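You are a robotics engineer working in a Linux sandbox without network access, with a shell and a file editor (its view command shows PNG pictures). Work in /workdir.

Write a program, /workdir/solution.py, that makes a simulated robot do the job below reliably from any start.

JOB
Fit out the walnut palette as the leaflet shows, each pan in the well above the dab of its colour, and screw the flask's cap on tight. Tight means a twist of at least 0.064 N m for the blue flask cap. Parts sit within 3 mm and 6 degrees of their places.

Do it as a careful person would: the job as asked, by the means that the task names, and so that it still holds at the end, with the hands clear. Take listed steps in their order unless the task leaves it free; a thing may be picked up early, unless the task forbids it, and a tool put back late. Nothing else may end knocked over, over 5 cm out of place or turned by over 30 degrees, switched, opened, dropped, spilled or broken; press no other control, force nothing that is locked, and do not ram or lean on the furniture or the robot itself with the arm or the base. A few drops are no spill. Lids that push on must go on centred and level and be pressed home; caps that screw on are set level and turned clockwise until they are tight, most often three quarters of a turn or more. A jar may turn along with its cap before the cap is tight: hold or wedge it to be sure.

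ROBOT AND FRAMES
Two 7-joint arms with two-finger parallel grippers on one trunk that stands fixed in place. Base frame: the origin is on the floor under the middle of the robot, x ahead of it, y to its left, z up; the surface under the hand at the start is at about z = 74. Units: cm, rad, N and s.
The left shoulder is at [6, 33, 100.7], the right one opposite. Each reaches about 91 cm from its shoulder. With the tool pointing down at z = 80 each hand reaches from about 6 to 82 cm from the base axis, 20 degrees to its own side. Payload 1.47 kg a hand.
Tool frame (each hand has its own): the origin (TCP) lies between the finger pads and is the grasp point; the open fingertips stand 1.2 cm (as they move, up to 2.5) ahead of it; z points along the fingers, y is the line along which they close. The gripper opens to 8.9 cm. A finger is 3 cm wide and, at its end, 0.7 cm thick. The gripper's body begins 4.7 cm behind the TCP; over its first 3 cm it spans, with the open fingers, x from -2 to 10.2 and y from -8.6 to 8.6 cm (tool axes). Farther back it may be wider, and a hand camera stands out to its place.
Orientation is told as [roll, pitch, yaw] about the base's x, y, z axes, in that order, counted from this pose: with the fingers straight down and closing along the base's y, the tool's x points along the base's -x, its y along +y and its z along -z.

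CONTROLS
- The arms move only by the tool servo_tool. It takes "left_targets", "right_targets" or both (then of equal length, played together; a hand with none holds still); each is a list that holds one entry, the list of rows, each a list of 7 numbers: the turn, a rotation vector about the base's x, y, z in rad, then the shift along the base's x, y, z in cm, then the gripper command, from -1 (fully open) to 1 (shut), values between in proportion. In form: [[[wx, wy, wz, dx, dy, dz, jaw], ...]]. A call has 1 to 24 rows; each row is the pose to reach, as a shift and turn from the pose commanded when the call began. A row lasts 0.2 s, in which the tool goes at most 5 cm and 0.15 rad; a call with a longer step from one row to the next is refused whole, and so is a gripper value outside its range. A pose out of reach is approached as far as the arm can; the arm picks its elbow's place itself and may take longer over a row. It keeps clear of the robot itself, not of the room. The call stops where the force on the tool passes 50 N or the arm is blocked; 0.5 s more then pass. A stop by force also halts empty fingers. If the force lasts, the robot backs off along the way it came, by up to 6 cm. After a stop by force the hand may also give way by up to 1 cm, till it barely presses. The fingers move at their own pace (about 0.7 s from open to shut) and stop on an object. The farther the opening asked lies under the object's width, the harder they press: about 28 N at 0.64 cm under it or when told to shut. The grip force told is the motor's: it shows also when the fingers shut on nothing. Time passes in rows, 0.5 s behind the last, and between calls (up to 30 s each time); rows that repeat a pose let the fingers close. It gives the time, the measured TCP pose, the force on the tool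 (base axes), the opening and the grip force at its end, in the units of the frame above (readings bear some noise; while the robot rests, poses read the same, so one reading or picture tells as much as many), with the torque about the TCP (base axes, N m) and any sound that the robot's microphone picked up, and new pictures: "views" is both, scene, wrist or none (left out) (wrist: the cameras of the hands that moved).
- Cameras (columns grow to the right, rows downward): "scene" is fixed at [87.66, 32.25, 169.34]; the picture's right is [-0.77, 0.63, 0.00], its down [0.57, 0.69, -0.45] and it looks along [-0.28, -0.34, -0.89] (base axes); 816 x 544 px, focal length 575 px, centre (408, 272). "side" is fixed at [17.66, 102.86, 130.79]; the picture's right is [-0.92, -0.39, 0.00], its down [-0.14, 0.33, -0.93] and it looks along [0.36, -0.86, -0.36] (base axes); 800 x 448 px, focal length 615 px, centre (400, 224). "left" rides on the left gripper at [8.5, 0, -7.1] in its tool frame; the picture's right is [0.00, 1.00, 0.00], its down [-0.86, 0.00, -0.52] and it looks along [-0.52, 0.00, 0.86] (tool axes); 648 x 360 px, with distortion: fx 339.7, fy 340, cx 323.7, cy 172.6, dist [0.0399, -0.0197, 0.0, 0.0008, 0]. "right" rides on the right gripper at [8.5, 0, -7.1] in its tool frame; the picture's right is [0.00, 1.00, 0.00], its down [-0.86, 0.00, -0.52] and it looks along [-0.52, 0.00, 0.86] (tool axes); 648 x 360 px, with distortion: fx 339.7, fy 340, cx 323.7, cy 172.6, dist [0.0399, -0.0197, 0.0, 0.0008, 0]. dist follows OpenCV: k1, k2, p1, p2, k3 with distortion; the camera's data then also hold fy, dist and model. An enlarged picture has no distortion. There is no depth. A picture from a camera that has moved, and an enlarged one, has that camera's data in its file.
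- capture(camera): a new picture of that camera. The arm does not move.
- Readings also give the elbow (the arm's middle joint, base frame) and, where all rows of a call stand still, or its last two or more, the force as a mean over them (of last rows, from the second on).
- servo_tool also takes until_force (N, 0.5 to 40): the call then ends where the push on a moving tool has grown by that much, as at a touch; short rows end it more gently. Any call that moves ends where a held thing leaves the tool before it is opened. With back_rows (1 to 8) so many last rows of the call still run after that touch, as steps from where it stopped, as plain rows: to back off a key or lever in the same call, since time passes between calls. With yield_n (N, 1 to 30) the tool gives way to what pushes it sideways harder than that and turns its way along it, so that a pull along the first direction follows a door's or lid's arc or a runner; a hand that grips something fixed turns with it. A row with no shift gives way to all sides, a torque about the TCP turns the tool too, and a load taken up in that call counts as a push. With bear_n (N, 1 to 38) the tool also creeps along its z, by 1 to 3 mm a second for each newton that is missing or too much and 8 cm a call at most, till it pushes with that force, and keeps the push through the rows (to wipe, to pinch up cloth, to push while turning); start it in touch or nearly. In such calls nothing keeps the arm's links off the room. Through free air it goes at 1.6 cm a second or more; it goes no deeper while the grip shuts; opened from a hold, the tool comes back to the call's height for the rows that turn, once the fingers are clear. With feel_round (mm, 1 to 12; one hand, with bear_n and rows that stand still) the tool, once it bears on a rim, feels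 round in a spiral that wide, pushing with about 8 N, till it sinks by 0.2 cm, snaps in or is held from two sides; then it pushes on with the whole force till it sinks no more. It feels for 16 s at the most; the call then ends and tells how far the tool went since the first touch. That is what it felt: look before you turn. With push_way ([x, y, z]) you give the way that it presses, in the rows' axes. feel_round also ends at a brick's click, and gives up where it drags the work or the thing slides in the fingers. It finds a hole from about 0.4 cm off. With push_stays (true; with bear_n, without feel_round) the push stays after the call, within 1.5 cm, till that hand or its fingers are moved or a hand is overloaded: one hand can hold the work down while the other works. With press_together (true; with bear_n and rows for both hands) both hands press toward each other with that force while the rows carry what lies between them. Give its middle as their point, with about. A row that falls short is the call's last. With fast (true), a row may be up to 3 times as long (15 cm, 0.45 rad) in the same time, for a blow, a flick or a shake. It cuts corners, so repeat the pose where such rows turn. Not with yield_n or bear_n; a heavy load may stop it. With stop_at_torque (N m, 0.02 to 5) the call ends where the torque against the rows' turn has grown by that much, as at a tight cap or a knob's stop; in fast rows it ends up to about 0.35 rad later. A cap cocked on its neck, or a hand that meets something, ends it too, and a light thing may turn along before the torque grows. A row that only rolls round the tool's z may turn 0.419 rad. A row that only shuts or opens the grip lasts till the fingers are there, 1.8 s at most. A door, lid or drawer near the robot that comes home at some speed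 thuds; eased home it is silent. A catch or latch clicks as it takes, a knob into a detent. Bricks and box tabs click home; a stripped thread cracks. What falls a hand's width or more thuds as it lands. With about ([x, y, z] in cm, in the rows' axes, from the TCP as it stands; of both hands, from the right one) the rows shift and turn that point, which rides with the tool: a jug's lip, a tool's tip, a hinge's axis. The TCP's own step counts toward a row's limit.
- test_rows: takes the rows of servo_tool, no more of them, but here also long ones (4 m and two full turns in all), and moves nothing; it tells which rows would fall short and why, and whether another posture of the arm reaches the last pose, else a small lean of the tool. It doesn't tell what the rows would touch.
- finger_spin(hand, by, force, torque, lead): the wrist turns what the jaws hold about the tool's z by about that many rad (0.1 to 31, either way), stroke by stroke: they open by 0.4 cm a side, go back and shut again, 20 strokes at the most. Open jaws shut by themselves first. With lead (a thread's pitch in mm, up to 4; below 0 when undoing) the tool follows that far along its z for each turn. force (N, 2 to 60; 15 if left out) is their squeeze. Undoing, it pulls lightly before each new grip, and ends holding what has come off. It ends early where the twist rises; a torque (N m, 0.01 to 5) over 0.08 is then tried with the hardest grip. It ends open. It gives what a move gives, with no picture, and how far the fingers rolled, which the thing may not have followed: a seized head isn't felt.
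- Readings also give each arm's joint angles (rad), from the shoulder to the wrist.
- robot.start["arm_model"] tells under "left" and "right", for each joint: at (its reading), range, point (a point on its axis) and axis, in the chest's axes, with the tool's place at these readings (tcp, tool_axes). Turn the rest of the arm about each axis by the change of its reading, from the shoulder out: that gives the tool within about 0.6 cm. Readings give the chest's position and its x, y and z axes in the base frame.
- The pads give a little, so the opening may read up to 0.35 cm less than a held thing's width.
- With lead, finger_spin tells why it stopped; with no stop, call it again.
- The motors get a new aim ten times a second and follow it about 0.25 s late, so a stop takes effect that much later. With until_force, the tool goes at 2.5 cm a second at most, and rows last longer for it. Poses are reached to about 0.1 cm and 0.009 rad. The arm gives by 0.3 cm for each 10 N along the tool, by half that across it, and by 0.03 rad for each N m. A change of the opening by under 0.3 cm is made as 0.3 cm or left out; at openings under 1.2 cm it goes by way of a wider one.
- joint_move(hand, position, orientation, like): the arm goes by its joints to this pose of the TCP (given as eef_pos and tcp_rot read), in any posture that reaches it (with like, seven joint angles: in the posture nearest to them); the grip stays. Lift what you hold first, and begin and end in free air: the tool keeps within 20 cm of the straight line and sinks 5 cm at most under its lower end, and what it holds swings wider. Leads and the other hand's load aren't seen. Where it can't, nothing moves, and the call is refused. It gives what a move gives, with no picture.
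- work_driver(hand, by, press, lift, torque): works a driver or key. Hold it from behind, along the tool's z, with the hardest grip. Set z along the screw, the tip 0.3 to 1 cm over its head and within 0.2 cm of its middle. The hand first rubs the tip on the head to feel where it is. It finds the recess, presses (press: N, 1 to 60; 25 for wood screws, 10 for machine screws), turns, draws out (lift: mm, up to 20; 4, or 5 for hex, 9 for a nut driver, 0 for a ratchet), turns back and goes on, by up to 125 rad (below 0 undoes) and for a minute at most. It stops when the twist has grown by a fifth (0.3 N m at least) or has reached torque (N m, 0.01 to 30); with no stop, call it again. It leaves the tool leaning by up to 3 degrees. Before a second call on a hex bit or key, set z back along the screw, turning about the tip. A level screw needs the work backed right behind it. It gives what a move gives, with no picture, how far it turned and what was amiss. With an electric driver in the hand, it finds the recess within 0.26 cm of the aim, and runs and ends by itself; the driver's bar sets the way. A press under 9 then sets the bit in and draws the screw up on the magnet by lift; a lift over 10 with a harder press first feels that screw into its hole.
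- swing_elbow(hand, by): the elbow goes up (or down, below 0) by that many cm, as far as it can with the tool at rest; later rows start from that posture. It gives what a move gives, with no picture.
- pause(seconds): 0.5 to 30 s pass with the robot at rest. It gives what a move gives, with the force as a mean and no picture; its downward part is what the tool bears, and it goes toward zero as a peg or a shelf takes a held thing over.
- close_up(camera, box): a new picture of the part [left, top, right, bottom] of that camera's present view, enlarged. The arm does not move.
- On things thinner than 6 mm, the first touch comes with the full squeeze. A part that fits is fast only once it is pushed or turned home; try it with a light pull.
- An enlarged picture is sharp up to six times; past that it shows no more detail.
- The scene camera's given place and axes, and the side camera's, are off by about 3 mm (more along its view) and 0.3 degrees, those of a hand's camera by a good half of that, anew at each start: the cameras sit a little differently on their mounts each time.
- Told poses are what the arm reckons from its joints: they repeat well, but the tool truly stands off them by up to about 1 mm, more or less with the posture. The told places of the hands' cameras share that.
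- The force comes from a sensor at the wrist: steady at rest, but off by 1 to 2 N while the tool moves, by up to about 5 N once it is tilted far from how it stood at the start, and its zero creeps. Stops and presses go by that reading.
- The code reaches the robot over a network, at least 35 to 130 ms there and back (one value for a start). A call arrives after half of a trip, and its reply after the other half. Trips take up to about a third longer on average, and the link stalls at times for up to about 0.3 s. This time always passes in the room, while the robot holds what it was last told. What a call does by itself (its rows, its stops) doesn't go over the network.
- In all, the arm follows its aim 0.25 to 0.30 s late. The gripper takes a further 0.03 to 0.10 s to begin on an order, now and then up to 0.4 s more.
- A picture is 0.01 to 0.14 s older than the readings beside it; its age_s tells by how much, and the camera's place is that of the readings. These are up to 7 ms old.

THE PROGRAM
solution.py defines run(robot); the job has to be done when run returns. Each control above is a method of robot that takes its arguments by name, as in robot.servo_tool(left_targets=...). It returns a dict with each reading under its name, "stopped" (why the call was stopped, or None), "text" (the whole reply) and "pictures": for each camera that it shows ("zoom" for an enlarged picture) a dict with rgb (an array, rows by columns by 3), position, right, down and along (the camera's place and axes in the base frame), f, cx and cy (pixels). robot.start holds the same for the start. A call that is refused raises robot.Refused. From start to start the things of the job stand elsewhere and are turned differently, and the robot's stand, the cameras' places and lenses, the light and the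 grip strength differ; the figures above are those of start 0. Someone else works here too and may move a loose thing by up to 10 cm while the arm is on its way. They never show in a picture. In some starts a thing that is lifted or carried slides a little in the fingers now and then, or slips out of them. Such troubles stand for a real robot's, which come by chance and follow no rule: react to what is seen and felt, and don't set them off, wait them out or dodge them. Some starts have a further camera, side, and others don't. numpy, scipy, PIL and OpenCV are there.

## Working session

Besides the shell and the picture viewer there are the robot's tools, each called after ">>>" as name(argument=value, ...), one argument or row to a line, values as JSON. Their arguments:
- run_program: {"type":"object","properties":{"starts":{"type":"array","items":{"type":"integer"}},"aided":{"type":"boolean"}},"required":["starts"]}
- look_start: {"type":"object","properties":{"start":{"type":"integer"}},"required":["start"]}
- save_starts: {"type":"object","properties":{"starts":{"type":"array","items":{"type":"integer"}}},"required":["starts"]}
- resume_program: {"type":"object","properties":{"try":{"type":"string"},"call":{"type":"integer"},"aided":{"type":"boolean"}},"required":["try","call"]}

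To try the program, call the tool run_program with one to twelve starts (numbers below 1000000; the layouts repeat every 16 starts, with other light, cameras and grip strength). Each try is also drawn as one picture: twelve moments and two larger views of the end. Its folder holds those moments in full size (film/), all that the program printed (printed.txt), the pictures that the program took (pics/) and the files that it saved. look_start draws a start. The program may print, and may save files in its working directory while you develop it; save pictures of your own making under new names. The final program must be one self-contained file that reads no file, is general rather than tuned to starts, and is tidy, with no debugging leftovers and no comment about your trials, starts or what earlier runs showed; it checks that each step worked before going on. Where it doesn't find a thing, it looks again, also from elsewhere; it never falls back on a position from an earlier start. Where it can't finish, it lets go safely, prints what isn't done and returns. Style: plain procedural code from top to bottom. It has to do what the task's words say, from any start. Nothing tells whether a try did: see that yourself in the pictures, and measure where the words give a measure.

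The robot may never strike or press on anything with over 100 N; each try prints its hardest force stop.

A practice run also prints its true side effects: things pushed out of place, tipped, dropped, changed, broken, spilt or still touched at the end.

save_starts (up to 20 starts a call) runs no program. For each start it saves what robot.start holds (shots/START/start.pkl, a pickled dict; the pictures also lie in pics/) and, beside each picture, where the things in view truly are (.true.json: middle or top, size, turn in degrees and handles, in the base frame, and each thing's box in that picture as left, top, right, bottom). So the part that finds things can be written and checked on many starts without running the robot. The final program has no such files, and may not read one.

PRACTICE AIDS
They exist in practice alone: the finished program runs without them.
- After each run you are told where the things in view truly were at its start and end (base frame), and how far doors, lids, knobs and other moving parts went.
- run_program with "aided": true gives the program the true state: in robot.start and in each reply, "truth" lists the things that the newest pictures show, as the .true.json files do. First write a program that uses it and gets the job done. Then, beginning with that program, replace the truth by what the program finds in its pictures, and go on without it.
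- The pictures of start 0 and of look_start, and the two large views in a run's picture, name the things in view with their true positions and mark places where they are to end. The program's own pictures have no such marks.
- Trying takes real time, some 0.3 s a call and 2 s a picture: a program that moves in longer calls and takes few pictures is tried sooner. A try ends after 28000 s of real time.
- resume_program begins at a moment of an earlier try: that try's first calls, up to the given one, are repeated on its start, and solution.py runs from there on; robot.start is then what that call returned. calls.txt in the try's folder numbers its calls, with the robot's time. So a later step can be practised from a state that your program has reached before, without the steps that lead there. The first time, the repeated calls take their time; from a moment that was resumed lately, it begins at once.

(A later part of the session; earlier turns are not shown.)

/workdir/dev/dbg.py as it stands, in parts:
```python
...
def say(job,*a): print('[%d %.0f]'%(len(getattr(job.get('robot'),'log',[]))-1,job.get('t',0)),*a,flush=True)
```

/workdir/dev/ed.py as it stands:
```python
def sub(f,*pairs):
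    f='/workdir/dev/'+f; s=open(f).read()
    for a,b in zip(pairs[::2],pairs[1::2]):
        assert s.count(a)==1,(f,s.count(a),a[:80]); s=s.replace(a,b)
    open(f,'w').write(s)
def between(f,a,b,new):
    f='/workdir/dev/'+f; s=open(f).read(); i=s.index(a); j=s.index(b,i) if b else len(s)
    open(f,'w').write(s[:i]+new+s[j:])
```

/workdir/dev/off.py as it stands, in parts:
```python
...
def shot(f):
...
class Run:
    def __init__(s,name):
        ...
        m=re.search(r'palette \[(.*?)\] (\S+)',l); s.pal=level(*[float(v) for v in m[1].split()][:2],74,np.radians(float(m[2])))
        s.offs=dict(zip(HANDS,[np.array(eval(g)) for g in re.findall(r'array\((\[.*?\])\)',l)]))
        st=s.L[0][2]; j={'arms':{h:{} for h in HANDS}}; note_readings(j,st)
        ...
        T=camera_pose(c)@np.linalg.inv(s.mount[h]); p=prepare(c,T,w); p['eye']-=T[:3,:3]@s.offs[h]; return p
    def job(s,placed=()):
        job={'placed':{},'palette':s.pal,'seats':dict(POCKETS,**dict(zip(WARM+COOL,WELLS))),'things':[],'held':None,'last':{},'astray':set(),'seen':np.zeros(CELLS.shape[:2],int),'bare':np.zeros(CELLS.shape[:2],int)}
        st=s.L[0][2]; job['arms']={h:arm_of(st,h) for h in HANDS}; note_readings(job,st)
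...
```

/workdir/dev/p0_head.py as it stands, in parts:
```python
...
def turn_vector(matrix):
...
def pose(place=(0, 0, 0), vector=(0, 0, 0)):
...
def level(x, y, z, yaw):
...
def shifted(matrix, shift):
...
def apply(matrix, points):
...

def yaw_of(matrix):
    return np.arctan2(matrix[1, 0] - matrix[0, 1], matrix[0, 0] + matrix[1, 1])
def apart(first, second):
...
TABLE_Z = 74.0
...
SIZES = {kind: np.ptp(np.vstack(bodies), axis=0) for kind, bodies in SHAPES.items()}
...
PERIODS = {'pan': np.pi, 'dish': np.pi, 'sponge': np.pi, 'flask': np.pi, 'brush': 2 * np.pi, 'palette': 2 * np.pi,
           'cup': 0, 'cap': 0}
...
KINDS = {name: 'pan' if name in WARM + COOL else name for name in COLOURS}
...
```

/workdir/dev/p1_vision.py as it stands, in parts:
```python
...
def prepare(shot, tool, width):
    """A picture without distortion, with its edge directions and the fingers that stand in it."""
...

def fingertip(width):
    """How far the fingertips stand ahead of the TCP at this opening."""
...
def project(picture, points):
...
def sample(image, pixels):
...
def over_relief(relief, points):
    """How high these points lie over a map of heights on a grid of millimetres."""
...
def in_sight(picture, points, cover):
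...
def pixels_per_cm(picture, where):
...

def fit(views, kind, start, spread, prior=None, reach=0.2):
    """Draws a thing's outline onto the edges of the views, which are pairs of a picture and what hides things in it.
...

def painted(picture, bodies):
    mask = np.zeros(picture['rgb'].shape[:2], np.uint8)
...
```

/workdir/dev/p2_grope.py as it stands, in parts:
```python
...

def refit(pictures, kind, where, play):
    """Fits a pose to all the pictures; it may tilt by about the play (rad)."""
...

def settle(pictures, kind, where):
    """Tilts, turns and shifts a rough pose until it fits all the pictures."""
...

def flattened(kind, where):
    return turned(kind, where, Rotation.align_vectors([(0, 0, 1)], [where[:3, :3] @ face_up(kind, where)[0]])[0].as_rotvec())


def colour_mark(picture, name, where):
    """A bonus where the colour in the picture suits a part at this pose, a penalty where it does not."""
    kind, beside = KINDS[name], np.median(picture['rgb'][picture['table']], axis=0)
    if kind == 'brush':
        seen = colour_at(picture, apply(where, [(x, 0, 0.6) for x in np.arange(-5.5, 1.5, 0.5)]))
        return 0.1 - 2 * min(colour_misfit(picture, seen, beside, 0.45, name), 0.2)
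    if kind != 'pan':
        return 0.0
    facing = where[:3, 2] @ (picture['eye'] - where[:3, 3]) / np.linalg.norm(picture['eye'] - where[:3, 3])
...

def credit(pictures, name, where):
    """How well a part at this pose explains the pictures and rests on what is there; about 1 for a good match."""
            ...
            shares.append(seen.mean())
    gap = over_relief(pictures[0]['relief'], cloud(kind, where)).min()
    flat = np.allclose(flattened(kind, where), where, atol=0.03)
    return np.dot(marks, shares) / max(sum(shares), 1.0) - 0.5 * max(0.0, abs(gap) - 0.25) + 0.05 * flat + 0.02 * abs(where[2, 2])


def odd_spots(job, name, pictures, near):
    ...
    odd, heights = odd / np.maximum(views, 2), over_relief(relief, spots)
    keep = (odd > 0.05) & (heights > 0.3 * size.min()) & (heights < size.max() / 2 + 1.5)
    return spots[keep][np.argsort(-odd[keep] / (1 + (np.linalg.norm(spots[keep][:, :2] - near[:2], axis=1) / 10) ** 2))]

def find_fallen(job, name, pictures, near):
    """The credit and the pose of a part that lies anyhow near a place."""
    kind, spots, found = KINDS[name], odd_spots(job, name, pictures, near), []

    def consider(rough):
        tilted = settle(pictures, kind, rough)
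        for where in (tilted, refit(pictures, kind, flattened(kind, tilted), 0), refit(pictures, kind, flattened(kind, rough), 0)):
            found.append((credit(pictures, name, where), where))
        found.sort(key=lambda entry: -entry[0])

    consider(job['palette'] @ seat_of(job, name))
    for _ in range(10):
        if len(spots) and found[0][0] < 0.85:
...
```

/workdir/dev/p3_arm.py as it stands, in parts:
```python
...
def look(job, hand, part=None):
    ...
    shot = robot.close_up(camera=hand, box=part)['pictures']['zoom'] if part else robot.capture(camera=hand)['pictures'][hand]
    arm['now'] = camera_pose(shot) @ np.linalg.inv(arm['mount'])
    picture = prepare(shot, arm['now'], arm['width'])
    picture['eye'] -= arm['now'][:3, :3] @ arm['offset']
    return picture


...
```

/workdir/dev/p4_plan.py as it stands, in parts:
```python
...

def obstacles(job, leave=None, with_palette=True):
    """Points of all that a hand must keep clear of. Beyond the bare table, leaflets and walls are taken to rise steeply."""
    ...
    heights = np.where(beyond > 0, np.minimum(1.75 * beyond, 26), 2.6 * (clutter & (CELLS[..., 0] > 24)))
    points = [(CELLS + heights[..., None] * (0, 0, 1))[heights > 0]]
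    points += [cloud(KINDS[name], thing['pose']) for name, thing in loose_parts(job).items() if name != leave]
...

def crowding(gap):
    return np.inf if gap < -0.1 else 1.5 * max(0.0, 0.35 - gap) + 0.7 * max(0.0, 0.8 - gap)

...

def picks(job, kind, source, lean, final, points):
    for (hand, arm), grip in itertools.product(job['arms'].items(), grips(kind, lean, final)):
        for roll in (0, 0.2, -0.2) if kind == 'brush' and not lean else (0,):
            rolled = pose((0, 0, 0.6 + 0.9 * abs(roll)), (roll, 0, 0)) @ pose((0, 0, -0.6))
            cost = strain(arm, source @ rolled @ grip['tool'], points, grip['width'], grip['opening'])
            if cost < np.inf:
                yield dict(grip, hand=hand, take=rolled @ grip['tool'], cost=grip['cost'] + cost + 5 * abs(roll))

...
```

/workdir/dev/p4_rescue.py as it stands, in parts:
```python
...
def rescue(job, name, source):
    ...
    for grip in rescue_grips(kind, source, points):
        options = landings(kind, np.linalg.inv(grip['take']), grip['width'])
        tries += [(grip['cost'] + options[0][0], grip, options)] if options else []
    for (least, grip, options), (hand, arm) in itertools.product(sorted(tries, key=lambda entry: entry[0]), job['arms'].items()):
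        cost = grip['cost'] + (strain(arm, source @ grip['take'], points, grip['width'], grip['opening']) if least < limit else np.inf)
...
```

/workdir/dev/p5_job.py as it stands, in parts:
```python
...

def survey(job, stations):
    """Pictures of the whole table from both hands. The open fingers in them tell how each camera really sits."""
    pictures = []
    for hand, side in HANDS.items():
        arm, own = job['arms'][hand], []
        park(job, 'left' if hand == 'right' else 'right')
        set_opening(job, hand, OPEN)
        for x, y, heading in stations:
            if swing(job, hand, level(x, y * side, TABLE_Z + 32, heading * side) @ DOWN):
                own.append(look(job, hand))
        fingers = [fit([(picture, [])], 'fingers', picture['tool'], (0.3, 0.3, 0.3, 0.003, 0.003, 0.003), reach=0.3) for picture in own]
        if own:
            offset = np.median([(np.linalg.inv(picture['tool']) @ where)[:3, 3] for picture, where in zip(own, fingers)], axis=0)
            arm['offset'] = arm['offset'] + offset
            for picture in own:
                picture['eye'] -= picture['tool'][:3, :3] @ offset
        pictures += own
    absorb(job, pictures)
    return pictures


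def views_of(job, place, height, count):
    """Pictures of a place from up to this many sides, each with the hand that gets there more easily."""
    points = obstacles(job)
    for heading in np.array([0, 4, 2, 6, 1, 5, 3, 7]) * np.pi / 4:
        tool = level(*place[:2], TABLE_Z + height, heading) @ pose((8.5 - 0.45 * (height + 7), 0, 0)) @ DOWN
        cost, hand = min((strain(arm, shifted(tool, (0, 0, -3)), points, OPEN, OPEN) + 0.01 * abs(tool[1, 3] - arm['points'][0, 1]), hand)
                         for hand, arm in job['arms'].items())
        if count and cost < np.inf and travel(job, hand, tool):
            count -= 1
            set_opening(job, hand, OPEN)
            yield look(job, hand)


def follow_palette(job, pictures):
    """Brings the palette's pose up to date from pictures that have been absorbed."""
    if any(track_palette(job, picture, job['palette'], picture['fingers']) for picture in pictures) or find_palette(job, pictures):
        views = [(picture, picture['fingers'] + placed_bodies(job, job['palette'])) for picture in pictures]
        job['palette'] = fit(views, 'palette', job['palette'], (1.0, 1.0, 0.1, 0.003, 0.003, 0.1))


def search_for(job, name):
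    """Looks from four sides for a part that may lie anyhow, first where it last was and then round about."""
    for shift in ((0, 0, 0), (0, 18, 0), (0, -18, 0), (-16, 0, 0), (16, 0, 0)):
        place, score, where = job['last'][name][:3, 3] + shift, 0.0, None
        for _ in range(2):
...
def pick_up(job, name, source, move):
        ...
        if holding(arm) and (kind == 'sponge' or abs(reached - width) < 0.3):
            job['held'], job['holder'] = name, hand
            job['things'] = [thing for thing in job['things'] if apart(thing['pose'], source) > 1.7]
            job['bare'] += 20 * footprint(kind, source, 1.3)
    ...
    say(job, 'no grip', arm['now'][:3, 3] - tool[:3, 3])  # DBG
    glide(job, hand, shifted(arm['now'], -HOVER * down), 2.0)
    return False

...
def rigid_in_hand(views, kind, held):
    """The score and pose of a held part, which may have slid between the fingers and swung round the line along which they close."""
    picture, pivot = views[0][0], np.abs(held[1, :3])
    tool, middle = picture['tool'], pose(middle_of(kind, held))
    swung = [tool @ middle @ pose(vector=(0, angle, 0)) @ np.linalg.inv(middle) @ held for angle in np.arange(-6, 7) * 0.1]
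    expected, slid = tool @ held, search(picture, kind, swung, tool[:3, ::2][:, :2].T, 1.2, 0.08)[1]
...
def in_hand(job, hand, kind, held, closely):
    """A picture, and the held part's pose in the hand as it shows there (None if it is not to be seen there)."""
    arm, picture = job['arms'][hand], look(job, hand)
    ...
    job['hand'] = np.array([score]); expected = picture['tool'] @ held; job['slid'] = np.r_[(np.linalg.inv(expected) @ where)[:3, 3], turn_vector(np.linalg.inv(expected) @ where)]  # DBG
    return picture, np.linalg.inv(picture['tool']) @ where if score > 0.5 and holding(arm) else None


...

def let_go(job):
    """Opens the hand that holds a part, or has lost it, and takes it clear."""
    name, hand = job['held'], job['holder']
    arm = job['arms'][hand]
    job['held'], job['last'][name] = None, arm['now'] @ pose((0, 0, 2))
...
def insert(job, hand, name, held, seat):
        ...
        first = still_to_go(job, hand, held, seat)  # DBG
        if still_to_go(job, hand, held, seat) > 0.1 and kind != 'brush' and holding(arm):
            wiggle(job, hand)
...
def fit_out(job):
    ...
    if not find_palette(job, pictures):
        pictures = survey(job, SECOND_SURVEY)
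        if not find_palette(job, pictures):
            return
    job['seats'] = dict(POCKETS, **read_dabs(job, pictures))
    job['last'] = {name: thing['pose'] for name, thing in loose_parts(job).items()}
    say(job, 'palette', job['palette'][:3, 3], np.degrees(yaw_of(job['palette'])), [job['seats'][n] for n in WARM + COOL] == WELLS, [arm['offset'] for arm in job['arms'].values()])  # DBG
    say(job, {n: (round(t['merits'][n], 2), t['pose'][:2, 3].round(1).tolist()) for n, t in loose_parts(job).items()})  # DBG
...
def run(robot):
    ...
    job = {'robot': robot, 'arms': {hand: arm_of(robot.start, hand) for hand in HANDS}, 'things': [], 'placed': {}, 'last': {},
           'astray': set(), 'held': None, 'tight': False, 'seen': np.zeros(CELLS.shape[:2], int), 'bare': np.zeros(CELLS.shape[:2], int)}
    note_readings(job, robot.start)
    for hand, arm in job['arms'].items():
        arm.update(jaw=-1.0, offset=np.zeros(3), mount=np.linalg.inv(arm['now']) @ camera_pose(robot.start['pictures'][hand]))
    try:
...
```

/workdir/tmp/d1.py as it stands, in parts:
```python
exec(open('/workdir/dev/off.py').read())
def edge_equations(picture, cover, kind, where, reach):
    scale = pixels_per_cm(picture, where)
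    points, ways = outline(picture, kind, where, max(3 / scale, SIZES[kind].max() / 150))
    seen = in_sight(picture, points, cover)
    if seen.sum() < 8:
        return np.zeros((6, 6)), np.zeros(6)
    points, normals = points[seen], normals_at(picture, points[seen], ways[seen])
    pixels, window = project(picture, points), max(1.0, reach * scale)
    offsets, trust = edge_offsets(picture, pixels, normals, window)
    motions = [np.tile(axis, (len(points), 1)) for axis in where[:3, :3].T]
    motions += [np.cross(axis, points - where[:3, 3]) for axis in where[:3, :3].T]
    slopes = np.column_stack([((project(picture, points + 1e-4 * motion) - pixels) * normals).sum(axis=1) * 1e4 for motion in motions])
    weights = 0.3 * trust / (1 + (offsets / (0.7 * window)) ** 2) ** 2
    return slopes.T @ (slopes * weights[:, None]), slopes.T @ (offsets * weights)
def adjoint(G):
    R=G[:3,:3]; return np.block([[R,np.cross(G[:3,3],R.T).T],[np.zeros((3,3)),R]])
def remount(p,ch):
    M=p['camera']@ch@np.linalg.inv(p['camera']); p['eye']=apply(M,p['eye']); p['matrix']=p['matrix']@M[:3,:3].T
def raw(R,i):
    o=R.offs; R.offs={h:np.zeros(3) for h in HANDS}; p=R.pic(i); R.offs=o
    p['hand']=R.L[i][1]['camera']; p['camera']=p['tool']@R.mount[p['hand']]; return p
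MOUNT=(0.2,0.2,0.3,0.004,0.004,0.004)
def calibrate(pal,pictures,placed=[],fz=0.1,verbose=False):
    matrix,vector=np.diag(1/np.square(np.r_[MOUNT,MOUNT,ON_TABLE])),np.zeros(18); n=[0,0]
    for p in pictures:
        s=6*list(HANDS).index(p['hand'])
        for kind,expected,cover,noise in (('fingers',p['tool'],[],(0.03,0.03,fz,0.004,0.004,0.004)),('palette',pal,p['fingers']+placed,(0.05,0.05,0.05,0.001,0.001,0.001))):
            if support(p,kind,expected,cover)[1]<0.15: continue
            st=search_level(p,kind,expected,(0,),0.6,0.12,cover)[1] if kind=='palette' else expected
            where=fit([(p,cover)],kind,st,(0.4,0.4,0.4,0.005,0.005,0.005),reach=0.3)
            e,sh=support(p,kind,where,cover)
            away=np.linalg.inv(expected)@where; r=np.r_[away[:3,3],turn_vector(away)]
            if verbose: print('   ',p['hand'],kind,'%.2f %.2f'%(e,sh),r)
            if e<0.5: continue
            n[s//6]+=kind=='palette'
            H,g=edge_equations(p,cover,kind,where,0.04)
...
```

```bash
cd /workdir && rm -rf dev_bak3 && cp -r dev dev_bak3 && cat > tmp/edit1.py <<'E'
exec(open('/workdir/dev/ed.py').read())
# ---- edge equations, camera motion
between('p1_vision.py','def fit(views','def painted(','''def edge_equations(picture, cover, kind, where, reach):
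    """The normal equations for the shift and turn, in a thing's own axes, that draw its outline onto the edges within reach."""
    scale = pixels_per_cm(picture, where)
    points, ways = outline(picture, kind, where, max(3 / scale, SIZES[kind].max() / 150))
    seen = in_sight(picture, points, cover)
    if seen.sum() < 8:
        return np.zeros((6, 6)), np.zeros(6)
    points, normals = points[seen], normals_at(picture, points[seen], ways[seen])
    pixels, window = project(picture, points), max(1.0, reach * scale)
    offsets, trust = edge_offsets(picture, pixels, normals, window)
    motions = [np.tile(axis, (len(points), 1)) for axis in where[:3, :3].T]
    motions += [np.cross(axis, points - where[:3, 3]) for axis in where[:3, :3].T]
    slopes = np.column_stack([((project(picture, points + 1e-4 * motion) - pixels) * normals).sum(axis=1) * 1e4 for motion in motions])
    weights = 0.3 * trust / (1 + (offsets / (0.7 * window)) ** 2) ** 2
    return slopes.T @ (slopes * weights[:, None]), slopes.T @ (offsets * weights)


def fit(views, kind, start, spread, reach=0.2):
    """Draws a thing's outline onto the edges of the views, which are pairs of a picture and what hides things in it.

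    The spread tells how far it may shift along and turn about its own axes.
    """
    where = start
    for share in (1, 1, 0.7, 0.5, 0.35, 0.25, 0.2, 0.2):
        matrix = np.diag(1 / np.square(spread))
        vector = -matrix @ difference(start, where)
        for picture, cover in views:
            slopes, pulls = edge_equations(picture, cover, kind, where, share * reach)
            matrix, vector = matrix + slopes, vector + pulls
        change = np.linalg.solve(matrix, vector)
        where = where @ pose(change[:3], change[3:])
    return where


''')
sub('p0_head.py','def yaw_of(matrix):','''def difference(first, second):
    """The shift and the turn, in the axes of the first pose, that lead to the second."""
    step = np.linalg.inv(first) @ second
    return np.r_[step[:3, 3], turn_vector(step)]


def yaw_of(matrix):''')
sub('p1_vision.py','def fingertip(width):','''def move_camera(picture, motion):
    """Corrects the place and the axes of the camera that took a picture."""
    picture['eye'], picture['matrix'] = apply(motion, picture['eye']), picture['matrix'] @ motion[:3, :3].T


def fingertip(width):''')
sub('p3_arm.py','''    arm['now'] = camera_pose(shot) @ np.linalg.inv(arm['mount'])
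    picture = prepare(shot, arm['now'], arm['width'])
    picture['eye'] -= arm['now'][:3, :3] @ arm['offset']
    return picture
''','''    camera = camera_pose(shot)
    arm['now'] = camera @ np.linalg.inv(arm['mount'])
    picture = dict(prepare(shot, arm['now'], arm['width']), hand=hand, camera=camera)
    move_camera(picture, camera @ arm['error'] @ np.linalg.inv(camera))
    return picture
''')
between('p5_job.py','def survey(job','def views_of(','''def survey(job, stations):
    """Pictures of the whole table from both hands."""
    pictures = []
    for hand, side in HANDS.items():
        park(job, 'left' if hand == 'right' else 'right')
        set_opening(job, hand, OPEN)
        for x, y, heading in stations:
            if swing(job, hand, level(x, y * side, TABLE_Z + 32, heading * side) @ DOWN):
                pictures.append(look(job, hand))
                find_table(pictures[-1])
    return pictures


def calibrate(job, pictures):
    """Finds how the hands' cameras really sit on their mounts, from the open fingers and the palette in the pictures."""
    palette, mount = level(*job['palette'][:2, 3], TABLE_Z, yaw_of(job['palette'])), (0.2, 0.2, 0.3, 0.004, 0.004, 0.004)
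    matrix, vector = np.diag(1 / np.square(np.r_[mount, mount, ON_TABLE])), np.zeros(18)
    columns = {'left': slice(0, 6), 'right': slice(6, 12)}
    for picture in pictures:
        for kind, expected, cover, noise in (('fingers', picture['tool'], [], (0.03, 0.03, 0.1, 0.004, 0.004, 0.004)),
                                             ('palette', palette, picture['fingers'], (0.05, 0.05, 0.05, 0.001, 0.001, 0.001))):
            if support(picture, kind, expected, cover)[1] < 0.15:
                continue
            start = search_level(picture, kind, expected, (0,), 0.72, 0.12, cover)[1] if kind == 'palette' else expected
            where = fit([(picture, cover)], kind, start, (0.4, 0.4, 0.4, 0.005, 0.005, 0.005), reach=0.3)
            if support(picture, kind, where, cover)[0] > 0.5:
                slopes, pulls = edge_equations(picture, cover, kind, where, 0.04)
                camera = np.linalg.inv(expected) @ picture['camera']
                axes, effects = camera[:3, :3], np.zeros((6, 18))
                effects[:, columns[picture['hand']]] = -np.block([[axes, np.cross(camera[:3, 3], axes.T).T], [0 * axes, axes]])
                effects[:, 12:] = np.eye(6) * (kind == 'palette')
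                weights = effects.T @ np.linalg.inv(np.eye(6) + slopes * np.square(noise))
                matrix += weights @ slopes @ effects
                vector += weights @ (pulls + slopes @ difference(expected, where))
    errors = np.linalg.solve(matrix, vector)
    say(job, 'ERRORS', errors.round(5).tolist())  # DBG
    job['palette'] = palette @ pose(*errors[12:].reshape(2, 3))
    for hand, arm in job['arms'].items():
        arm['error'] = pose(*errors[columns[hand]].reshape(2, 3))
    for picture in pictures:
        move_camera(picture, picture['camera'] @ job['arms'][picture['hand']]['error'] @ np.linalg.inv(picture['camera']))


''')
between('p5_job.py','def follow_palette(','def search_for(','''def follow_palette(job, pictures):
    """Brings the palette's pose up to date, and then makes each of the pictures agree with it."""
    if any(track_palette(job, picture, job['palette'], picture['fingers']) for picture in pictures) or find_palette(job, pictures):
        views = [(picture, picture['fingers'] + placed_bodies(job, job['palette'])) for picture in pictures]
        job['palette'] = fit(views, 'palette', level(*job['palette'][:2, 3], TABLE_Z, yaw_of(job['palette'])), ON_TABLE)
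        for picture, cover in views:
            seen = fit([(picture, cover)], 'palette', job['palette'], (0.15, 0.15, 0.15, 0.003, 0.003, 0.003), reach=0.3)
            move_camera(picture, job['palette'] @ np.linalg.inv(seen))


''')
sub('p5_job.py','''            survey(job, stations)
    return loose''','''            absorb(job, survey(job, stations))
    return loose''',
'''        pictures = survey(job, SECOND_SURVEY)
        if not find_palette(job, pictures):
            return
''','''        pictures += survey(job, SECOND_SURVEY)
        if not find_palette(job, pictures):
            return
    calibrate(job, pictures)
    absorb(job, pictures)
''',", [arm['offset'] for arm in job['arms'].values()])  # DBG",")  # DBG",
"offset=np.zeros(3)","error=np.eye(4)")
E
python3 tmp/edit1.py && grep -n "prior" dev/p*.py; grep -n "turn_vector(np.linalg.inv\|turn_vector(error\|turn_vector(away" dev/p*.py | cut -c1-160
```

```text
dev/p5_job.py:189:    job['hand'] = np.array([score]); expected = picture['tool'] @ held; job['slid'] = np.r_[(np.linalg.inv(expected) @ where)[:3, 3], turn_vec
dev/p5_job.py:277:        say(job, '  line', error[:3, 3], turn_vector(error), 'held', held[:3, 3], job['hand'], np.array(job['quality']), '%.2f' % job['palette
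dev/p5_job.py:278:        close = np.abs(np.r_[error[:2, 3], 0.5 * error[2, 3], 6 * turn_vector(error)]).max() < 0.11
dev/p5_job.py:280:        glide(job, hand, picture['tool'] @ held @ pose(share * error[:3, 3], share * turn_vector(error)) @ np.linalg.inv(held))
dev/p5_job.py:352:    angles = turn_vector(np.linalg.inv(seat) @ where) * (kind != 'brush', 1, PERIODS[kind] > 0)
```

```bash
cd /workdir && cat > tmp/edit2.py <<'E'
exec(open('/workdir/dev/ed.py').read())
between('p2_grope.py','def refit(','def settle(','''def refit(pictures, kind, where, play, lift=0.5):
    """Fits a pose to all the pictures; it may tilt by about the play (rad), and rise or sink by about the lift."""
    upward = np.abs(where[2, :3])
    spins = (play + 0.2 * upward) * (kind != 'brush', 1, PERIODS[kind] > 0) + 0.002
    return fit([(picture, picture['fingers']) for picture in pictures], kind, where, np.r_[0.5 + (lift - 0.5) * upward, spins])


''')
between('p2_grope.py','def flattened(','def colour_mark(','''def flattened(kind, where):
    return turned(kind, where, Rotation.align_vectors([(0, 0, 1)], [where[:3, :3] @ face_up(kind, where)[0]])[0].as_rotvec())


def rested(pictures, kind, where):
    """Fits a pose in which a part lies flat on what is under it."""
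    where = refit(pictures, kind, flattened(kind, where), 0)
    gap = over_relief(pictures[0]['relief'], cloud(kind, where)).min()
    return refit(pictures, kind, shifted(where, (0, 0, -gap)), 0, 0.01) if abs(gap) < 0.5 else where


''')
sub('p2_grope.py','def credit(pictures, name, where):','def credit(job, pictures, name, where):',
'''    gap = over_relief(pictures[0]['relief'], cloud(kind, where)).min()
    flat = np.allclose(flattened(kind, where), where, atol=0.03)
    return np.dot(marks, shares) / max(sum(shares), 1.0) - 0.5 * max(0.0, abs(gap) - 0.25) + 0.05 * flat + 0.02 * abs(where[2, 2])
''','''    mark = np.dot(marks, shares) / max(sum(shares), 1.0) + (0.05 if kind == 'sponge' else 0.02) * abs(where[2, 2])
    if sits_well(job, name, where):
        return mark + 0.05 + 0.15 * (name in job['felt'])
    gap = over_relief(pictures[0]['relief'], cloud(kind, where)).min()
    return mark + 0.05 * np.allclose(flattened(kind, where), where, atol=0.03) - 0.5 * max(0.0, abs(gap) - 0.25)
''',
'''    keep = (odd > 0.05) & (heights > 0.3 * size.min()) & (heights < size.max() / 2 + 1.5)
''','''    beyond = sample(chart(job)[0].astype(np.float32), (spots - CELLS[0, 0])[..., 1::-1] / CELL)
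    keep = (odd > 0.05) & (heights > 0.3 * size.min()) & (heights < size.max() / 2 + 1.5) & (beyond < 1.5)
''',
'''        for where in (tilted, refit(pictures, kind, flattened(kind, tilted), 0), refit(pictures, kind, flattened(kind, rough), 0)):
            found.append((credit(pictures, name, where), where))
''','''        for where in (tilted, rested(pictures, kind, tilted), rested(pictures, kind, rough)):
            found.append((credit(job, pictures, name, where), where))
''',
'''    kind, spots, found = KINDS[name], odd_spots(job, name, pictures, near), []
''','''    kind, spots, seat = KINDS[name], odd_spots(job, name, pictures, near), job['palette'] @ seat_of(job, name)
    found = [(credit(job, pictures, name, where), where) for where in (refit(pictures, kind, goal, 0, 0.05) for goal in [seat])]
''',
'''    consider(job['palette'] @ seat_of(job, name))
''','''    consider(seat)
''')
sub('p2_grope.py','''    found = [(credit(job, pictures, name, where), where) for where in (refit(pictures, kind, goal, 0, 0.05) for goal in [seat])]
''','''    seated = refit(pictures, kind, seat, 0, 0.05)
    found = [(credit(job, pictures, name, seated), seated)]
''')
between('p4_plan.py','def obstacles(','    points = [(CELLS + heights','''def chart(job):
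    """For each cell: how far it lies beyond the bare table, and whether something unknown lies on it."""
    things = [(KINDS[name], thing['pose']) for name, thing in loose_parts(job).items()]
    known = np.any([footprint(kind, where, 1.3) for kind, where in things + [('palette', job['palette'])]], axis=0)
    bare = grey_opening((job['bare'] > 0.35 * job['seen']) | known, 5)
    edge = grey_opening(grey_closing((bare * CELLS[..., 0]).max(axis=0), 23), 15)
    clutter = cv2.erode(((job['bare'] == 0) & (job['seen'] > 0) & ~known).astype(np.uint8), np.ones((2, 2), np.uint8)) > 0
    return CELLS[..., 0] - grey_erosion(edge, 7) - 0.8, clutter & (CELLS[..., 0] > 24)


def obstacles(job, leave=None, with_palette=True):
    """Points of all that a hand must keep clear of. Beyond the bare table, leaflets and walls are taken to rise steeply."""
    beyond, clutter = chart(job)
    heights = np.where(beyond > 0, np.minimum(1.75 * beyond, 26), 2.6 * clutter)
''')
sub('p4_plan.py','''def crowding(gap):
    return np.inf if gap < -0.1 else''','''def crowding(gap):
    return np.inf if gap < -0.1 else''',
'''def picks(job, kind, source, lean, final, points):
''','''def balking(job, tool):
    """The cost of trying once more a grip like those that have failed on this part."""
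    count = sum(apart(tool, other) < 1.5 and abs(tool[:3, 1] @ other[:3, 1]) > 0.97 for other in job['balked'])
    return 2.0 * count if count < 4 else np.inf


def picks(job, kind, source, lean, final, points):
''',
'''            cost = strain(arm, source @ rolled @ grip['tool'], points, grip['width'], grip['opening'])
            if cost < np.inf:
''','''            tool = source @ rolled @ grip['tool']
            cost = strain(arm, tool, points, grip['width'], grip['opening']) + balking(job, tool)
            if cost < np.inf and clearance(points, tool, grip['width'], grip['opening']) > 0.15:
''')
sub('p4_rescue.py','''        options = landings(kind, np.linalg.inv(grip['take']), grip['width'])
''','''        options = landings(kind, np.linalg.inv(grip['take']), grip['width'])
        grip['cost'] += balking(job, source @ grip['take'])
''')
sub('p5_job.py','''            job['held'], job['holder'] = name, hand
''','''            job['held'], job['holder'], job['balked'] = name, hand, []
            job['felt'].discard(name)
''',
'''    glide(job, hand, shifted(arm['now'], -HOVER * down), 2.0)
''','''    job['balked'].append(tool)
    glide(job, hand, shifted(arm['now'], -HOVER * down), 2.0)
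''',
'''    let_go(job)
    set_opening(job, hand, OPEN)
    picture = look(job, hand)
''','''    if name not in ('sponge', 'brush'):
        job['felt'].add(name)
    let_go(job)
    set_opening(job, hand, OPEN)
    picture = look(job, hand)
''',
"""'astray': set(), 'held': None,""","""'astray': set(), 'felt': set(), 'balked': [], 'held': None,""",
"> 0.1 and kind != 'brush' and holding(arm):","> 0.1 and kind not in ('brush', 'cap') and holding(arm):",
'''    picture, pivot = views[0][0], np.abs(held[1, :3])
''','''    picture, pivot, swing_step = views[0][0], np.abs(held[1, :3]), 0.02 if kind == 'cap' else 0.1
''',"np.arange(-6, 7) * 0.1]","np.arange(-6, 7) * swing_step]",
'''    return picture, np.linalg.inv(picture['tool']) @ where if score > 0.5 and holding(arm) else None
''','''    askew = np.linalg.norm(difference(picture['tool'] @ held, where)[3:]) > 0.15
    return picture, np.linalg.inv(picture['tool']) @ where if score > 0.5 and holding(arm) and not askew else None
''',"(None if it is not to be seen there).","(None if it is askew or not to be seen).")
s=open('/workdir/dev/off.py').read()
a=s.index("        s.offs=dict"); b=s.index("    def job(s")
s=s[:a]+'''        st=s.L[0][2]; j={'arms':{h:{} for h in HANDS},'palette':s.pal}; note_readings(j,st)
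        s.mount={h:np.linalg.inv(j['arms'][h]['now'])@camera_pose(st['pictures'][h]) for h in HANDS}
        s.err={h:np.eye(4) for h in HANDS}; e=[l for l in s.txt if 'ERRORS' in l]
        s.first=[i for i in sorted(s.P) if i<=int(l[1:].split()[0])]
        if e: u=np.array(eval(e[0].split('ERRORS')[1])); s.err={h:pose(*u[6*k:6*k+6].reshape(2,3)) for k,h in enumerate(HANDS)}
        else: calibrate(j,[s.pic(i) for i in s.first]); s.err={h:j['arms'][h]['error'] for h in HANDS}; s.pal=j['palette']
    def pic(s,i):
        h=s.L[i][1]['camera']; c=shot(s.P[i]); c.update(list(s.L[i][2]['pictures'].values())[0])
        w=[e[2][h+'_width'] for e in s.L[:i] if h+'_width' in e[2]][-1]; C=camera_pose(c)
        p=dict(prepare(c,C@np.linalg.inv(s.mount[h]),w),hand=h,camera=C); move_camera(p,C@s.err[h]@np.linalg.inv(C)); return p
'''+s[b:]
s=s.replace("'astray':set(),","'astray':set(),'felt':set(),'balked':[],")
open('/workdir/dev/off.py','w').write(s)
E
python3 tmp/edit2.py && python3 dev/build.py && grep -h -E "FALLEN|REDO|DROP|RESCUE" runs/015_start3/printed.txt runs/015_start11/printed.txt runs/015_start5/printed.txt | sed -E 's/ +/ /g' | cut -c1-190
```

```text
1689 lines
[95 168] DROP red [54.7 22.65 81.57]
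[117 197] FALLEN red 4 score 0.92 at [52.316 23.956 74.994] up [ 0.001 -0.03 1. ] on palette [-18.613 -12.984 0.919] from [54.699 22.646 79.57 ]
[283 440] FALLEN brown 4 score 0.95 at [65.655 21.196 75.052] up [-0.11 0.088 0.99 ] on palette [-16.09 0.371 0.979] from [59.035 23.608 74.59 ]
[428 661] DROP sponge [ 62.26 -18.86 83.09]
[450 688] FALLEN sponge 4 score 1.05 at [ 60.051 -23.641 75.193] up [-0. -0. 1.] on palette [28.929 -4.717 1.191] from [ 62.63 -18.983 81.128]
[498 774] DROP brush [64.03 -5.86 84.51]
[521 807] FALLEN brush 4 score 0.92 at [ 62.456 -13.621 74.615] up [-0.026 -0. 1. ] on palette [18.848 -2.478 0.575] from [64.247 -6.157 82.544]
[560 869] REDO sponge
[579 899] FALLEN sponge 4 score 0.96 at [70.404 0.694 76.862] up [-0.198 0.003 0.98 ] on palette [4.423 5.261 2.557] from [70.652 18.756 75.228]
[579 899] PLAN sponge right RESCUE cost 3.05 [70.406 0.913] [50. 3.] lean 0.25 0.05 w 2.4
[614 969] FALLEN sponge 4 score 0.95 at [49.914 2.873 75.554] up [ 0.011 -1. 0. ] on palette [ 2.581 -15.197 1.407] from [49.96 3.734 76.652]
[614 969] PLAN sponge right RESCUE cost 3.63 [51.014 2.875] [49.755 2.755] lean 0.25 1.00 w 4.0
[650 1039] FALLEN sponge 4 score 0.92 at [49.99 2.938 75.617] up [ 0.003 -1. 0.012] on palette [ 2.498 -15.122 1.517] from [50.368 3.314 75.801]
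[650 1039] PLAN sponge right RESCUE cost 3.47 [50.766 3.718] [49.614 3. ] lean 1.00 0.20 w 4.0
[684 1106] FALLEN sponge 4 score 0.95 at [49.763 2.98 75.552] up [-0. -1. 0.] on palette [ 2.471 -15.323 1.426] from [49.521 3.033 75.009]
[684 1106] PLAN sponge right RESCUE cost 3.52 [48.663 2.977] [46.647 2.647] lean 0.01 1.10 w 4.0
[720 1173] FALLEN sponge 4 score 0.94 at [46.813 2.813 75.644] up [-0.02 -1. 0.02] on palette [ 2.717 -18.279 1.488] from [47.61 3.632 75.655]
[720 1173] PLAN sponge right RESCUE cost 3.56 [46.041 2.03 ] [46.661 2.661] lean 0.02 1.10 w 4.0
[755 1239] FALLEN sponge 4 score 0.96 at [46.834 2.755 75.565] up [ 0.016 -1. 0.024] on palette [ 2.761 -18.262 1.446] from [47.611 3.608 75.609]
[755 1239] PLAN sponge right RESCUE cost 3.45 [47.614 3.531] [46.626 3. ] lean 1.00 0.20 w 4.0
[789 1303] FALLEN sponge 4 score 0.90 at [46.679 3.019 75.651] up [ 0. -1. 0.] on palette [ 2.467 -18.502 1.625] from [46.453 3.066 74.999]
[789 1303] PLAN sponge right RESCUE cost 3.52 [47.779 3.019] [47.353 3.353] lean 0.01 1.10 w 4.0
[824 1371] FALLEN sponge 4 score 0.94 at [46.86 2.884 75.54 ] up [0.011 0.012 1. ] on palette [ 2.657 -18.235 1.419] from [47.63 3.625 75.658]
[882 1465] DROP flask [ 73.03 -13.39 83.56]
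[889 1475] FALLEN flask 1 score 0.83 at [ 70.765 -14.114 75.311] up [-1. -0. -0.] on palette [19.207 5.768 1.283] from [ 73.404 -13.297 81.598]
[889 1475] PLAN flask right RESCUE cost 4.90 [ 73.509 -12.468] [ 61.953 -15.047] lean 1.00 0.55 w 4.4
[923 1547] FALLEN flask 4 score 0.94 at [ 62.104 -14.933 77.256] up [0. 0. 1.] on palette [20.231 -2.765 3.238] from [ 61.719 -15.296 76.463]
[960 1611] REDO sponge
[960 1611] REDO flask
[979 1644] FALLEN sponge 4 score 0.98 at [70.455 0.866 76.965] up [ 0.213 -0.005 0.977] on palette [4.276 5.337 2.689] from [70.623 18.771 75.245]
[979 1644] PLAN sponge right RESCUE cost 2.94 [70.461 1.1 ] [50. 3.016] lean 0.25 0.05 w 2.4
[1014 1713] FALLEN sponge 4 score 0.98 at [50. 3.06 75.514] up [ 0.012 -1. 0.019] on palette [ 2.384 -15.109 1.396] from [50.07 3.844 76.232]
[1014 1713] PLAN sponge right RESCUE cost 3.59 [51.1 3.042] [49.844 2.844] lean 0.25 1.10 w 4.0
[1050 1782] FALLEN sponge 4 score 0.93 at [50.066 3.118 75.607] up [-0.002 -1. 0.025] on palette [ 2.347 -15.037 1.497] from [50.312 3.386 75.749]
[1050 1782] PLAN sponge right RESCUE cost 3.43 [50.838 3.901] [49.627 3. ] lean 1.00 0.20 w 4.0
[1084 1848] FALLEN sponge 4 score 0.96 at [49.573 3.026 75.531] up [-0. 1. 0.] on palette [ 2.423 -15.53 1.399] from [49.433 3.107 75.043]
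[1084 1848] PLAN sponge right RESCUE cost 3.52 [50.673 3.024] [50.353 3.353] lean 0.01 1.10 w 4.0
[1119 1915] FALLEN sponge 4 score 0.92 at [49.823 2.851 75.623] up [-0.011 1. 0.02 ] on palette [ 2.523 -15.309 1.561] from [50.612 3.69 75.695]
[1119 1915] PLAN sponge right RESCUE cost 3.47 [50.591 3.638] [49.622 3. ] lean 1.00 0.20 w 4.0
[1153 1982] FALLEN sponge 4 score 0.98 at [49.5 2.977 75.522] up [ 0.019 -1. 0.022] on palette [ 2.484 -15.622 1.426] from [49.497 3.032 75.038]
[1153 1982] PLAN sponge right RESCUE cost 3.60 [50.6 2.985] [49.847 2.847] lean 0.25 1.10 w 4.0
[1188 2050] FALLEN sponge 4 score 0.89 at [50.168 2.295 75.654] up [-0. 1. 0.] on palette [ 3.196 -14.911 1.546] from [50.228 3.402 76.382]
[1188 2050] PLAN sponge right RESCUE cost 3.52 [50.697 3.26 ] [50.353 3.353] lean 0.01 1.10 w 4.0
[1223 2115] FALLEN sponge 4 score 0.95 at [49.919 2.918 75.509] up [-0.004 0.027 1. ] on palette [ 2.49 -15.19 1.422] from [50.666 3.682 75.694]
[1261 2179] FALLEN flask 3 score 0.53 at [69.785 -4.669 78. ] up [ 0. 1. -0.] on palette [9.762 4.665 3.982] from [68.938 -4.704 74.646]
[1282 2244] FALLEN flask 4 score 0.76 at [68.707 -4.673 78.106] up [ 0. -0. 1.] on palette [9.84 3.707 3.863] from [68.938 13.296 74.646]
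[1298 2305] FALLEN flask 3 score 0.64 at [68.739 -4.67 77.896] up [-0.006 0.003 1. ] on palette [9.772 3.646 3.886] from [68.707 -4.673 78.106]
[1311 2354] DROP cap [66.66 -4.92 86.32]
[1333 2392] FALLEN cap 4 score 0.95 at [62.746 -5.409 79.224] up [ 0. -0. 1.] on palette [10.656 -2.32 5.196] from [66.642 -4.916 84.32 ]
[1333 2392] PLAN cap right RESCUE cost 1.30 [62.746 -5.409] [50. -3.] lean 0.01 0.01 w 2.5
[1370 2468] FALLEN cap 4 score 1.05 at [50.114 -3.004 74.928] up [-0. -0. 1.] on palette [ 8.516 -14.96 0.812] from [50.034 -2.474 74.76 ]
[261 421] DROP green [57.6 3.15 81.5 ]
[285 457] FALLEN green 4 score 0.98 at [68.771 0.039 74.877] up [-0. 0. 1.] on palette [18.74 -8.126 0.768] from [57.604 3.143 79.5 ]
[335 552] DROP dish [53.38 1.23 85.58]
[360 597] FALLEN dish 4 score 1.05 at [53.483 -4.078 76.488] up [-0.014 0.383 0.924] on palette [ 2.988 -9.417 2.298] from [53.377 1.22 83.58 ]
[360 597] PLAN dish right RESCUE cost 1.98 [53.437 -3.814] [62. -8.995] lean 0.50 0.10 w 4.0
[395 675] FALLEN dish 4 score 1.17 at [62.025 -8.976 74.832] up [ 0. -0. 1.] on palette [ 10.428 -15.756 0.71 ] from [62.013 -8.286 75.141]
[481 827] DROP brush [60.89 -8.36 82.35]
[503 859] FALLEN brush 4 score 0.86 at [ 66.914 -12.568 74.749] up [-0. 0. 1.] on palette [ 14.616 -20.184 0.576] from [61.044 -8.209 80.362]
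[576 984] DROP flask [57.76 9.97 85.31]
[600 1023] FALLEN flask 4 score 0.33 at [64.865 13.298 75.502] up [-1. 0. -0.] on palette [17.316 5.573 1.398] from [57.764 9.969 83.31 ]
[620 1081] FALLEN flask 4 score 0.81 at [63.455 13.221 75.471] up [-1. -0. 0.] on palette [16.203 5.785 1.44 ] from [57.764 27.969 83.31 ]
[640 1139] FALLEN flask 4 score 0.80 at [63.535 13.076 75.512] up [-1. -0. 0.] on palette [16.083 5.596 1.314] from [63.455 13.221 75.471]
[640 1139] PLAN flask left RESCUE cost 4.73 [60.385 12.508] [53. 21.7] lean 0.25 1.10 w 4.4
[673 1227] FALLEN flask 4 score 0.91 at [52.962 21.278 77.473] up [ 0.009 -0.005 1. ] on palette [ 7.239 15.543 3.126] from [52.99 20.699 76.399]
[723 1310] DROP cap [56.27 -9.58 86.38]
[747 1346] FALLEN cap 4 score 1.18 at [ 58.466 -10.088 74.854] up [-0. -0. -1.] on palette [ 6.69 -16.206 0.847] from [56.27 -9.58 84.38]
[747 1346] PLAN cap left RESCUE cost 11.64 [ 58.466 -10.088] [58.253 -9. ] lean 1.00 0.30 w 2.5
[781 1411] FALLEN cap 4 score 1.05 at [58.855 -8.957 75.343] up [ 0.341 0.94 -0.008] on palette [ 7.446 -15.106 1.22 ] from [58.059 -8.938 74.982]
[781 1411] PLAN cap right RESCUE cost 3.33 [58.08 -8.958] [58.609 -9. ] lean 0.25 0.80 w 2.5
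[814 1470] FALLEN cap 4 score 1.04 at [58.364 -9.246 74.916] up [-0. 0. 1.] on palette [ 6.818 -15.378 0.795] from [59.351 -8.955 75.562]
[854 1587] REDO flask
[875 1619] FALLEN flask 4 score 0.41 at [80.63 2.402 78.008] up [-0.111 0.179 -0.978] on palette [30.951 -7.954 3.912] from [57.717 10.119 74.624]
[895 1677] FALLEN flask 4 score 0.57 at [80.377 14.446 77.857] up [-0.36 0.071 -0.93 ] on palette [33.059 3.816 3.749] from [57.717 28.119 74.624]
[895 1677] PLAN flask left RESCUE cost 12.12 [79.217 14.636] [64.092 26.092] lean 1.00 0.55 w 4.4
[924 1754] FALLEN flask 4 score 0.56 at [81.985 22.552 77.341] up [ 0.647 0.217 -0.731] on palette [35.933 11.652 3.048] from [64.377 14.446 77.857]
[924 1754] PLAN flask left RESCUE cost 13.16 [80.321 23.965] [62. 27.198] lean 0.84 0.75 w 2.4
[951 1828] FALLEN flask 4 score 0.52 at [82.392 22.936 77.308] up [ 0.513 0.8 -0.312] on palette [36.506 12.011 3.177] from [65.985 22.552 77.341]
[45 105] DROP purple [61.4 13.65 81.52]
[67 133] FALLEN purple 4 score 0.90 at [65.793 14.92 75.088] up [-0.004 0.024 1. ] on palette [21.784 -4.999 0.926] from [61.404 13.65 79.52 ]
[353 547] DROP sponge [46.78 7.81 81.79]
[376 580] FALLEN sponge 4 score 0.72 at [47.948 2.811 78.204] up [-0. 0. 1.] on palette [ 0.275 -3.925 4.137] from [46.764 7.809 79.79 ]
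[376 580] PLAN sponge left RESCUE cost 1.19 [47.948 2.811] [50. -9.] lean 0.01 0.01 w 2.4
[410 656] FALLEN sponge 4 score 1.03 at [49.947 -9.075 75.318] up [-0.001 -0.012 1. ] on palette [ -5.359 -14.556 1.162] from [49.66 -9.366 74.92 ]
[462 751] DROP brush [ 58.97 -12.37 82.29]
[486 787] FALLEN brush 4 score 0.89 at [ 64.213 -14.899 74.797] up [-0. -0. 1.] on palette [ 2.465 -27.828 0.741] from [ 58.964 -12.368 80.29 ]
[522 841] REDO sponge
[543 870] FALLEN sponge 4 score 0.84 at [45.607 12.682 76.722] up [0. 1. 0.] on palette [4.323 5.4 2.631] from [45.726 12.606 75.205]
[543 870] PLAN sponge right RESCUE cost 4.76 [44.95 13.564] [37.813 18. ] lean 0.50 0.90 w 4.0
[578 959] FALLEN sponge 4 score 0.99 at [38.354 18.17 75.483] up [0.011 1. 0.007] on palette [ 1.832 14.175 1.501] from [37.348 18.092 75.578]
[578 959] PLAN sponge right RESCUE cost 3.69 [39.454 18.18 ] [37.609 18. ] lean 1.00 0.20 w 4.0
[612 1025] FALLEN sponge 4 score 0.99 at [37.85 18.045 75.396] up [-0. -0. 1.] on palette [ 1.312 14.381 1.395] from [37.458 17.985 74.998]
[671 1113] DROP flask [56.46 -9.09 85.16]
[695 1146] FALLEN flask 4 score 0.91 at [ 71.312 -11.54 76.428] up [0.012 1. 0.003] on palette [ 10.069 -29.475 2.298] from [56.47 -9.085 83.16 ]
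[695 1146] PLAN flask right RESCUE cost 4.64 [ 74.243 -10.257] [61.944 -9. ] lean 1.00 0.55 w 2.4
[729 1204] FALLEN flask 4 score 0.87 at [62.234 -9.081 77.392] up [ 0.005 -0.001 1. ] on palette [ 4.514 -21.954 3.275] from [62.492 -9.039 77.739]
[766 1266] REDO black
[766 1266] REDO brown
[766 1266] REDO sponge
[766 1266] REDO flask
[787 1298] FALLEN black 4 score 0.88 at [47.904 2.039 76.374] up [-0. -0. 1.] on palette [-0.254 -4.479 2.311] from [48.044 2.022 75.605]
[811 1349] FALLEN brown 4 score 0.83 at [45.961 0.774 76.36 ] up [ 0.215 -0.069 0.974] on palette [-2.582 -4.353 2.284] from [46.053 0.51 75.615]
[811 1349] PLAN brown left RESCUE cost 3.35 [46.085 0.822] [52.986 -6.014] lean 0.26 0.01 w 3.0
[845 1431] FALLEN brown 4 score 0.95 at [52.831 -6.565 74.757] up [0. 0. 1.] on palette [ -1.496 -14.396 0.57 ] from [53.509 -5.463 75.51 ]
[958 1576] FALLEN brown 4 score 0.95 at [52.879 -6.252 74.767] up [-0.005 0.021 1. ] on palette [ -1.246 -14.191 0.598] from [53.031 -6.017 75.03 ]
[1024 1668] FALLEN sponge 4 score 0.85 at [45.521 12.747 76.684] up [-0. -1. 0.] on palette [4.324 5.387 2.547] from [45.699 12.548 75.198]
[1024 1668] PLAN sponge right RESCUE cost 4.85 [44.864 13.629] [40.813 21. ] lean 0.50 0.90 w 4.0
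[1059 1759] FALLEN sponge 4 score 0.98 at [41.3 21.135 75.5 ] up [0.017 1. 0.01 ] on palette [ 5.921 14.622 1.453] from [40.355 21.063 75.595]
[1059 1759] PLAN sponge right RESCUE cost 3.62 [42.4 21.135] [40.612 21. ] lean 1.00 0.20 w 4.0
[1093 1824] FALLEN sponge 4 score 1.02 at [40.98 21.107 75.387] up [-0.023 -0.007 1. ] on palette [ 5.706 14.686 1.232] from [40.569 21.034 75.01 ]
[1137 1889] FALLEN flask 4 score 0.35 at [51.407 13.908 78.113] up [0. 1. 0.] on palette [9.689 2.814 4.002] from [51.045 14.599 74.576]
[1157 1945] FALLEN flask 4 score 0.46 at [63.804 50.002 77.172] up [-0.069 0.019 -0.997] on palette [41.289 24.135 3.039] from [51.045 32.599 74.576]
[1177 2002] FALLEN flask 4 score 0.38 at [60.062 63.981 75.464] up [-1. -0. -0.] on palette [46.662 37.571 1.33 ] from [63.804 50.002 77.172]
[1198 2060] FALLEN flask 4 score 0.43 at [50.904 14.609 78.034] up [ 0. -0. 1.] on palette [9.733 3.629 3.917] from [51.045 -3.401 74.576]
[1219 2117] FALLEN flask 4 score 0.31 at [51.433 13.932 77.997] up [-0. 1. 0.] on palette [9.748 2.809 3.865] from [50.904 14.609 78.034]
[1241 2180] FALLEN flask 4 score 0.44 at [23.748 16.99 78.053] up [-0.501 0.507 -0.701] on palette [-10.691 21.857 3.994] from [35.045 14.599 74.576]
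[1261 2238] FALLEN flask 4 score 0.23 at [22.133 26.661 75.977] up [0. 1. 0.] on palette [-5.991 30.558 1.999] from [23.748 16.99 78.053]
[1281 2295] FALLEN flask 4 score 0.50 at [51.07 14.82 78.149] up [0. 0. 1.] on palette [10.164 3.483 4.162] from [67.045 14.599 74.576]
[1303 2356] FALLEN flask 4 score 0.25 at [49.484 7.915 78.939] up [-0.985 -0.088 -0.15 ] on palette [ 4.577 -0.851 4.805] from [51.07 14.82 78.149]
```

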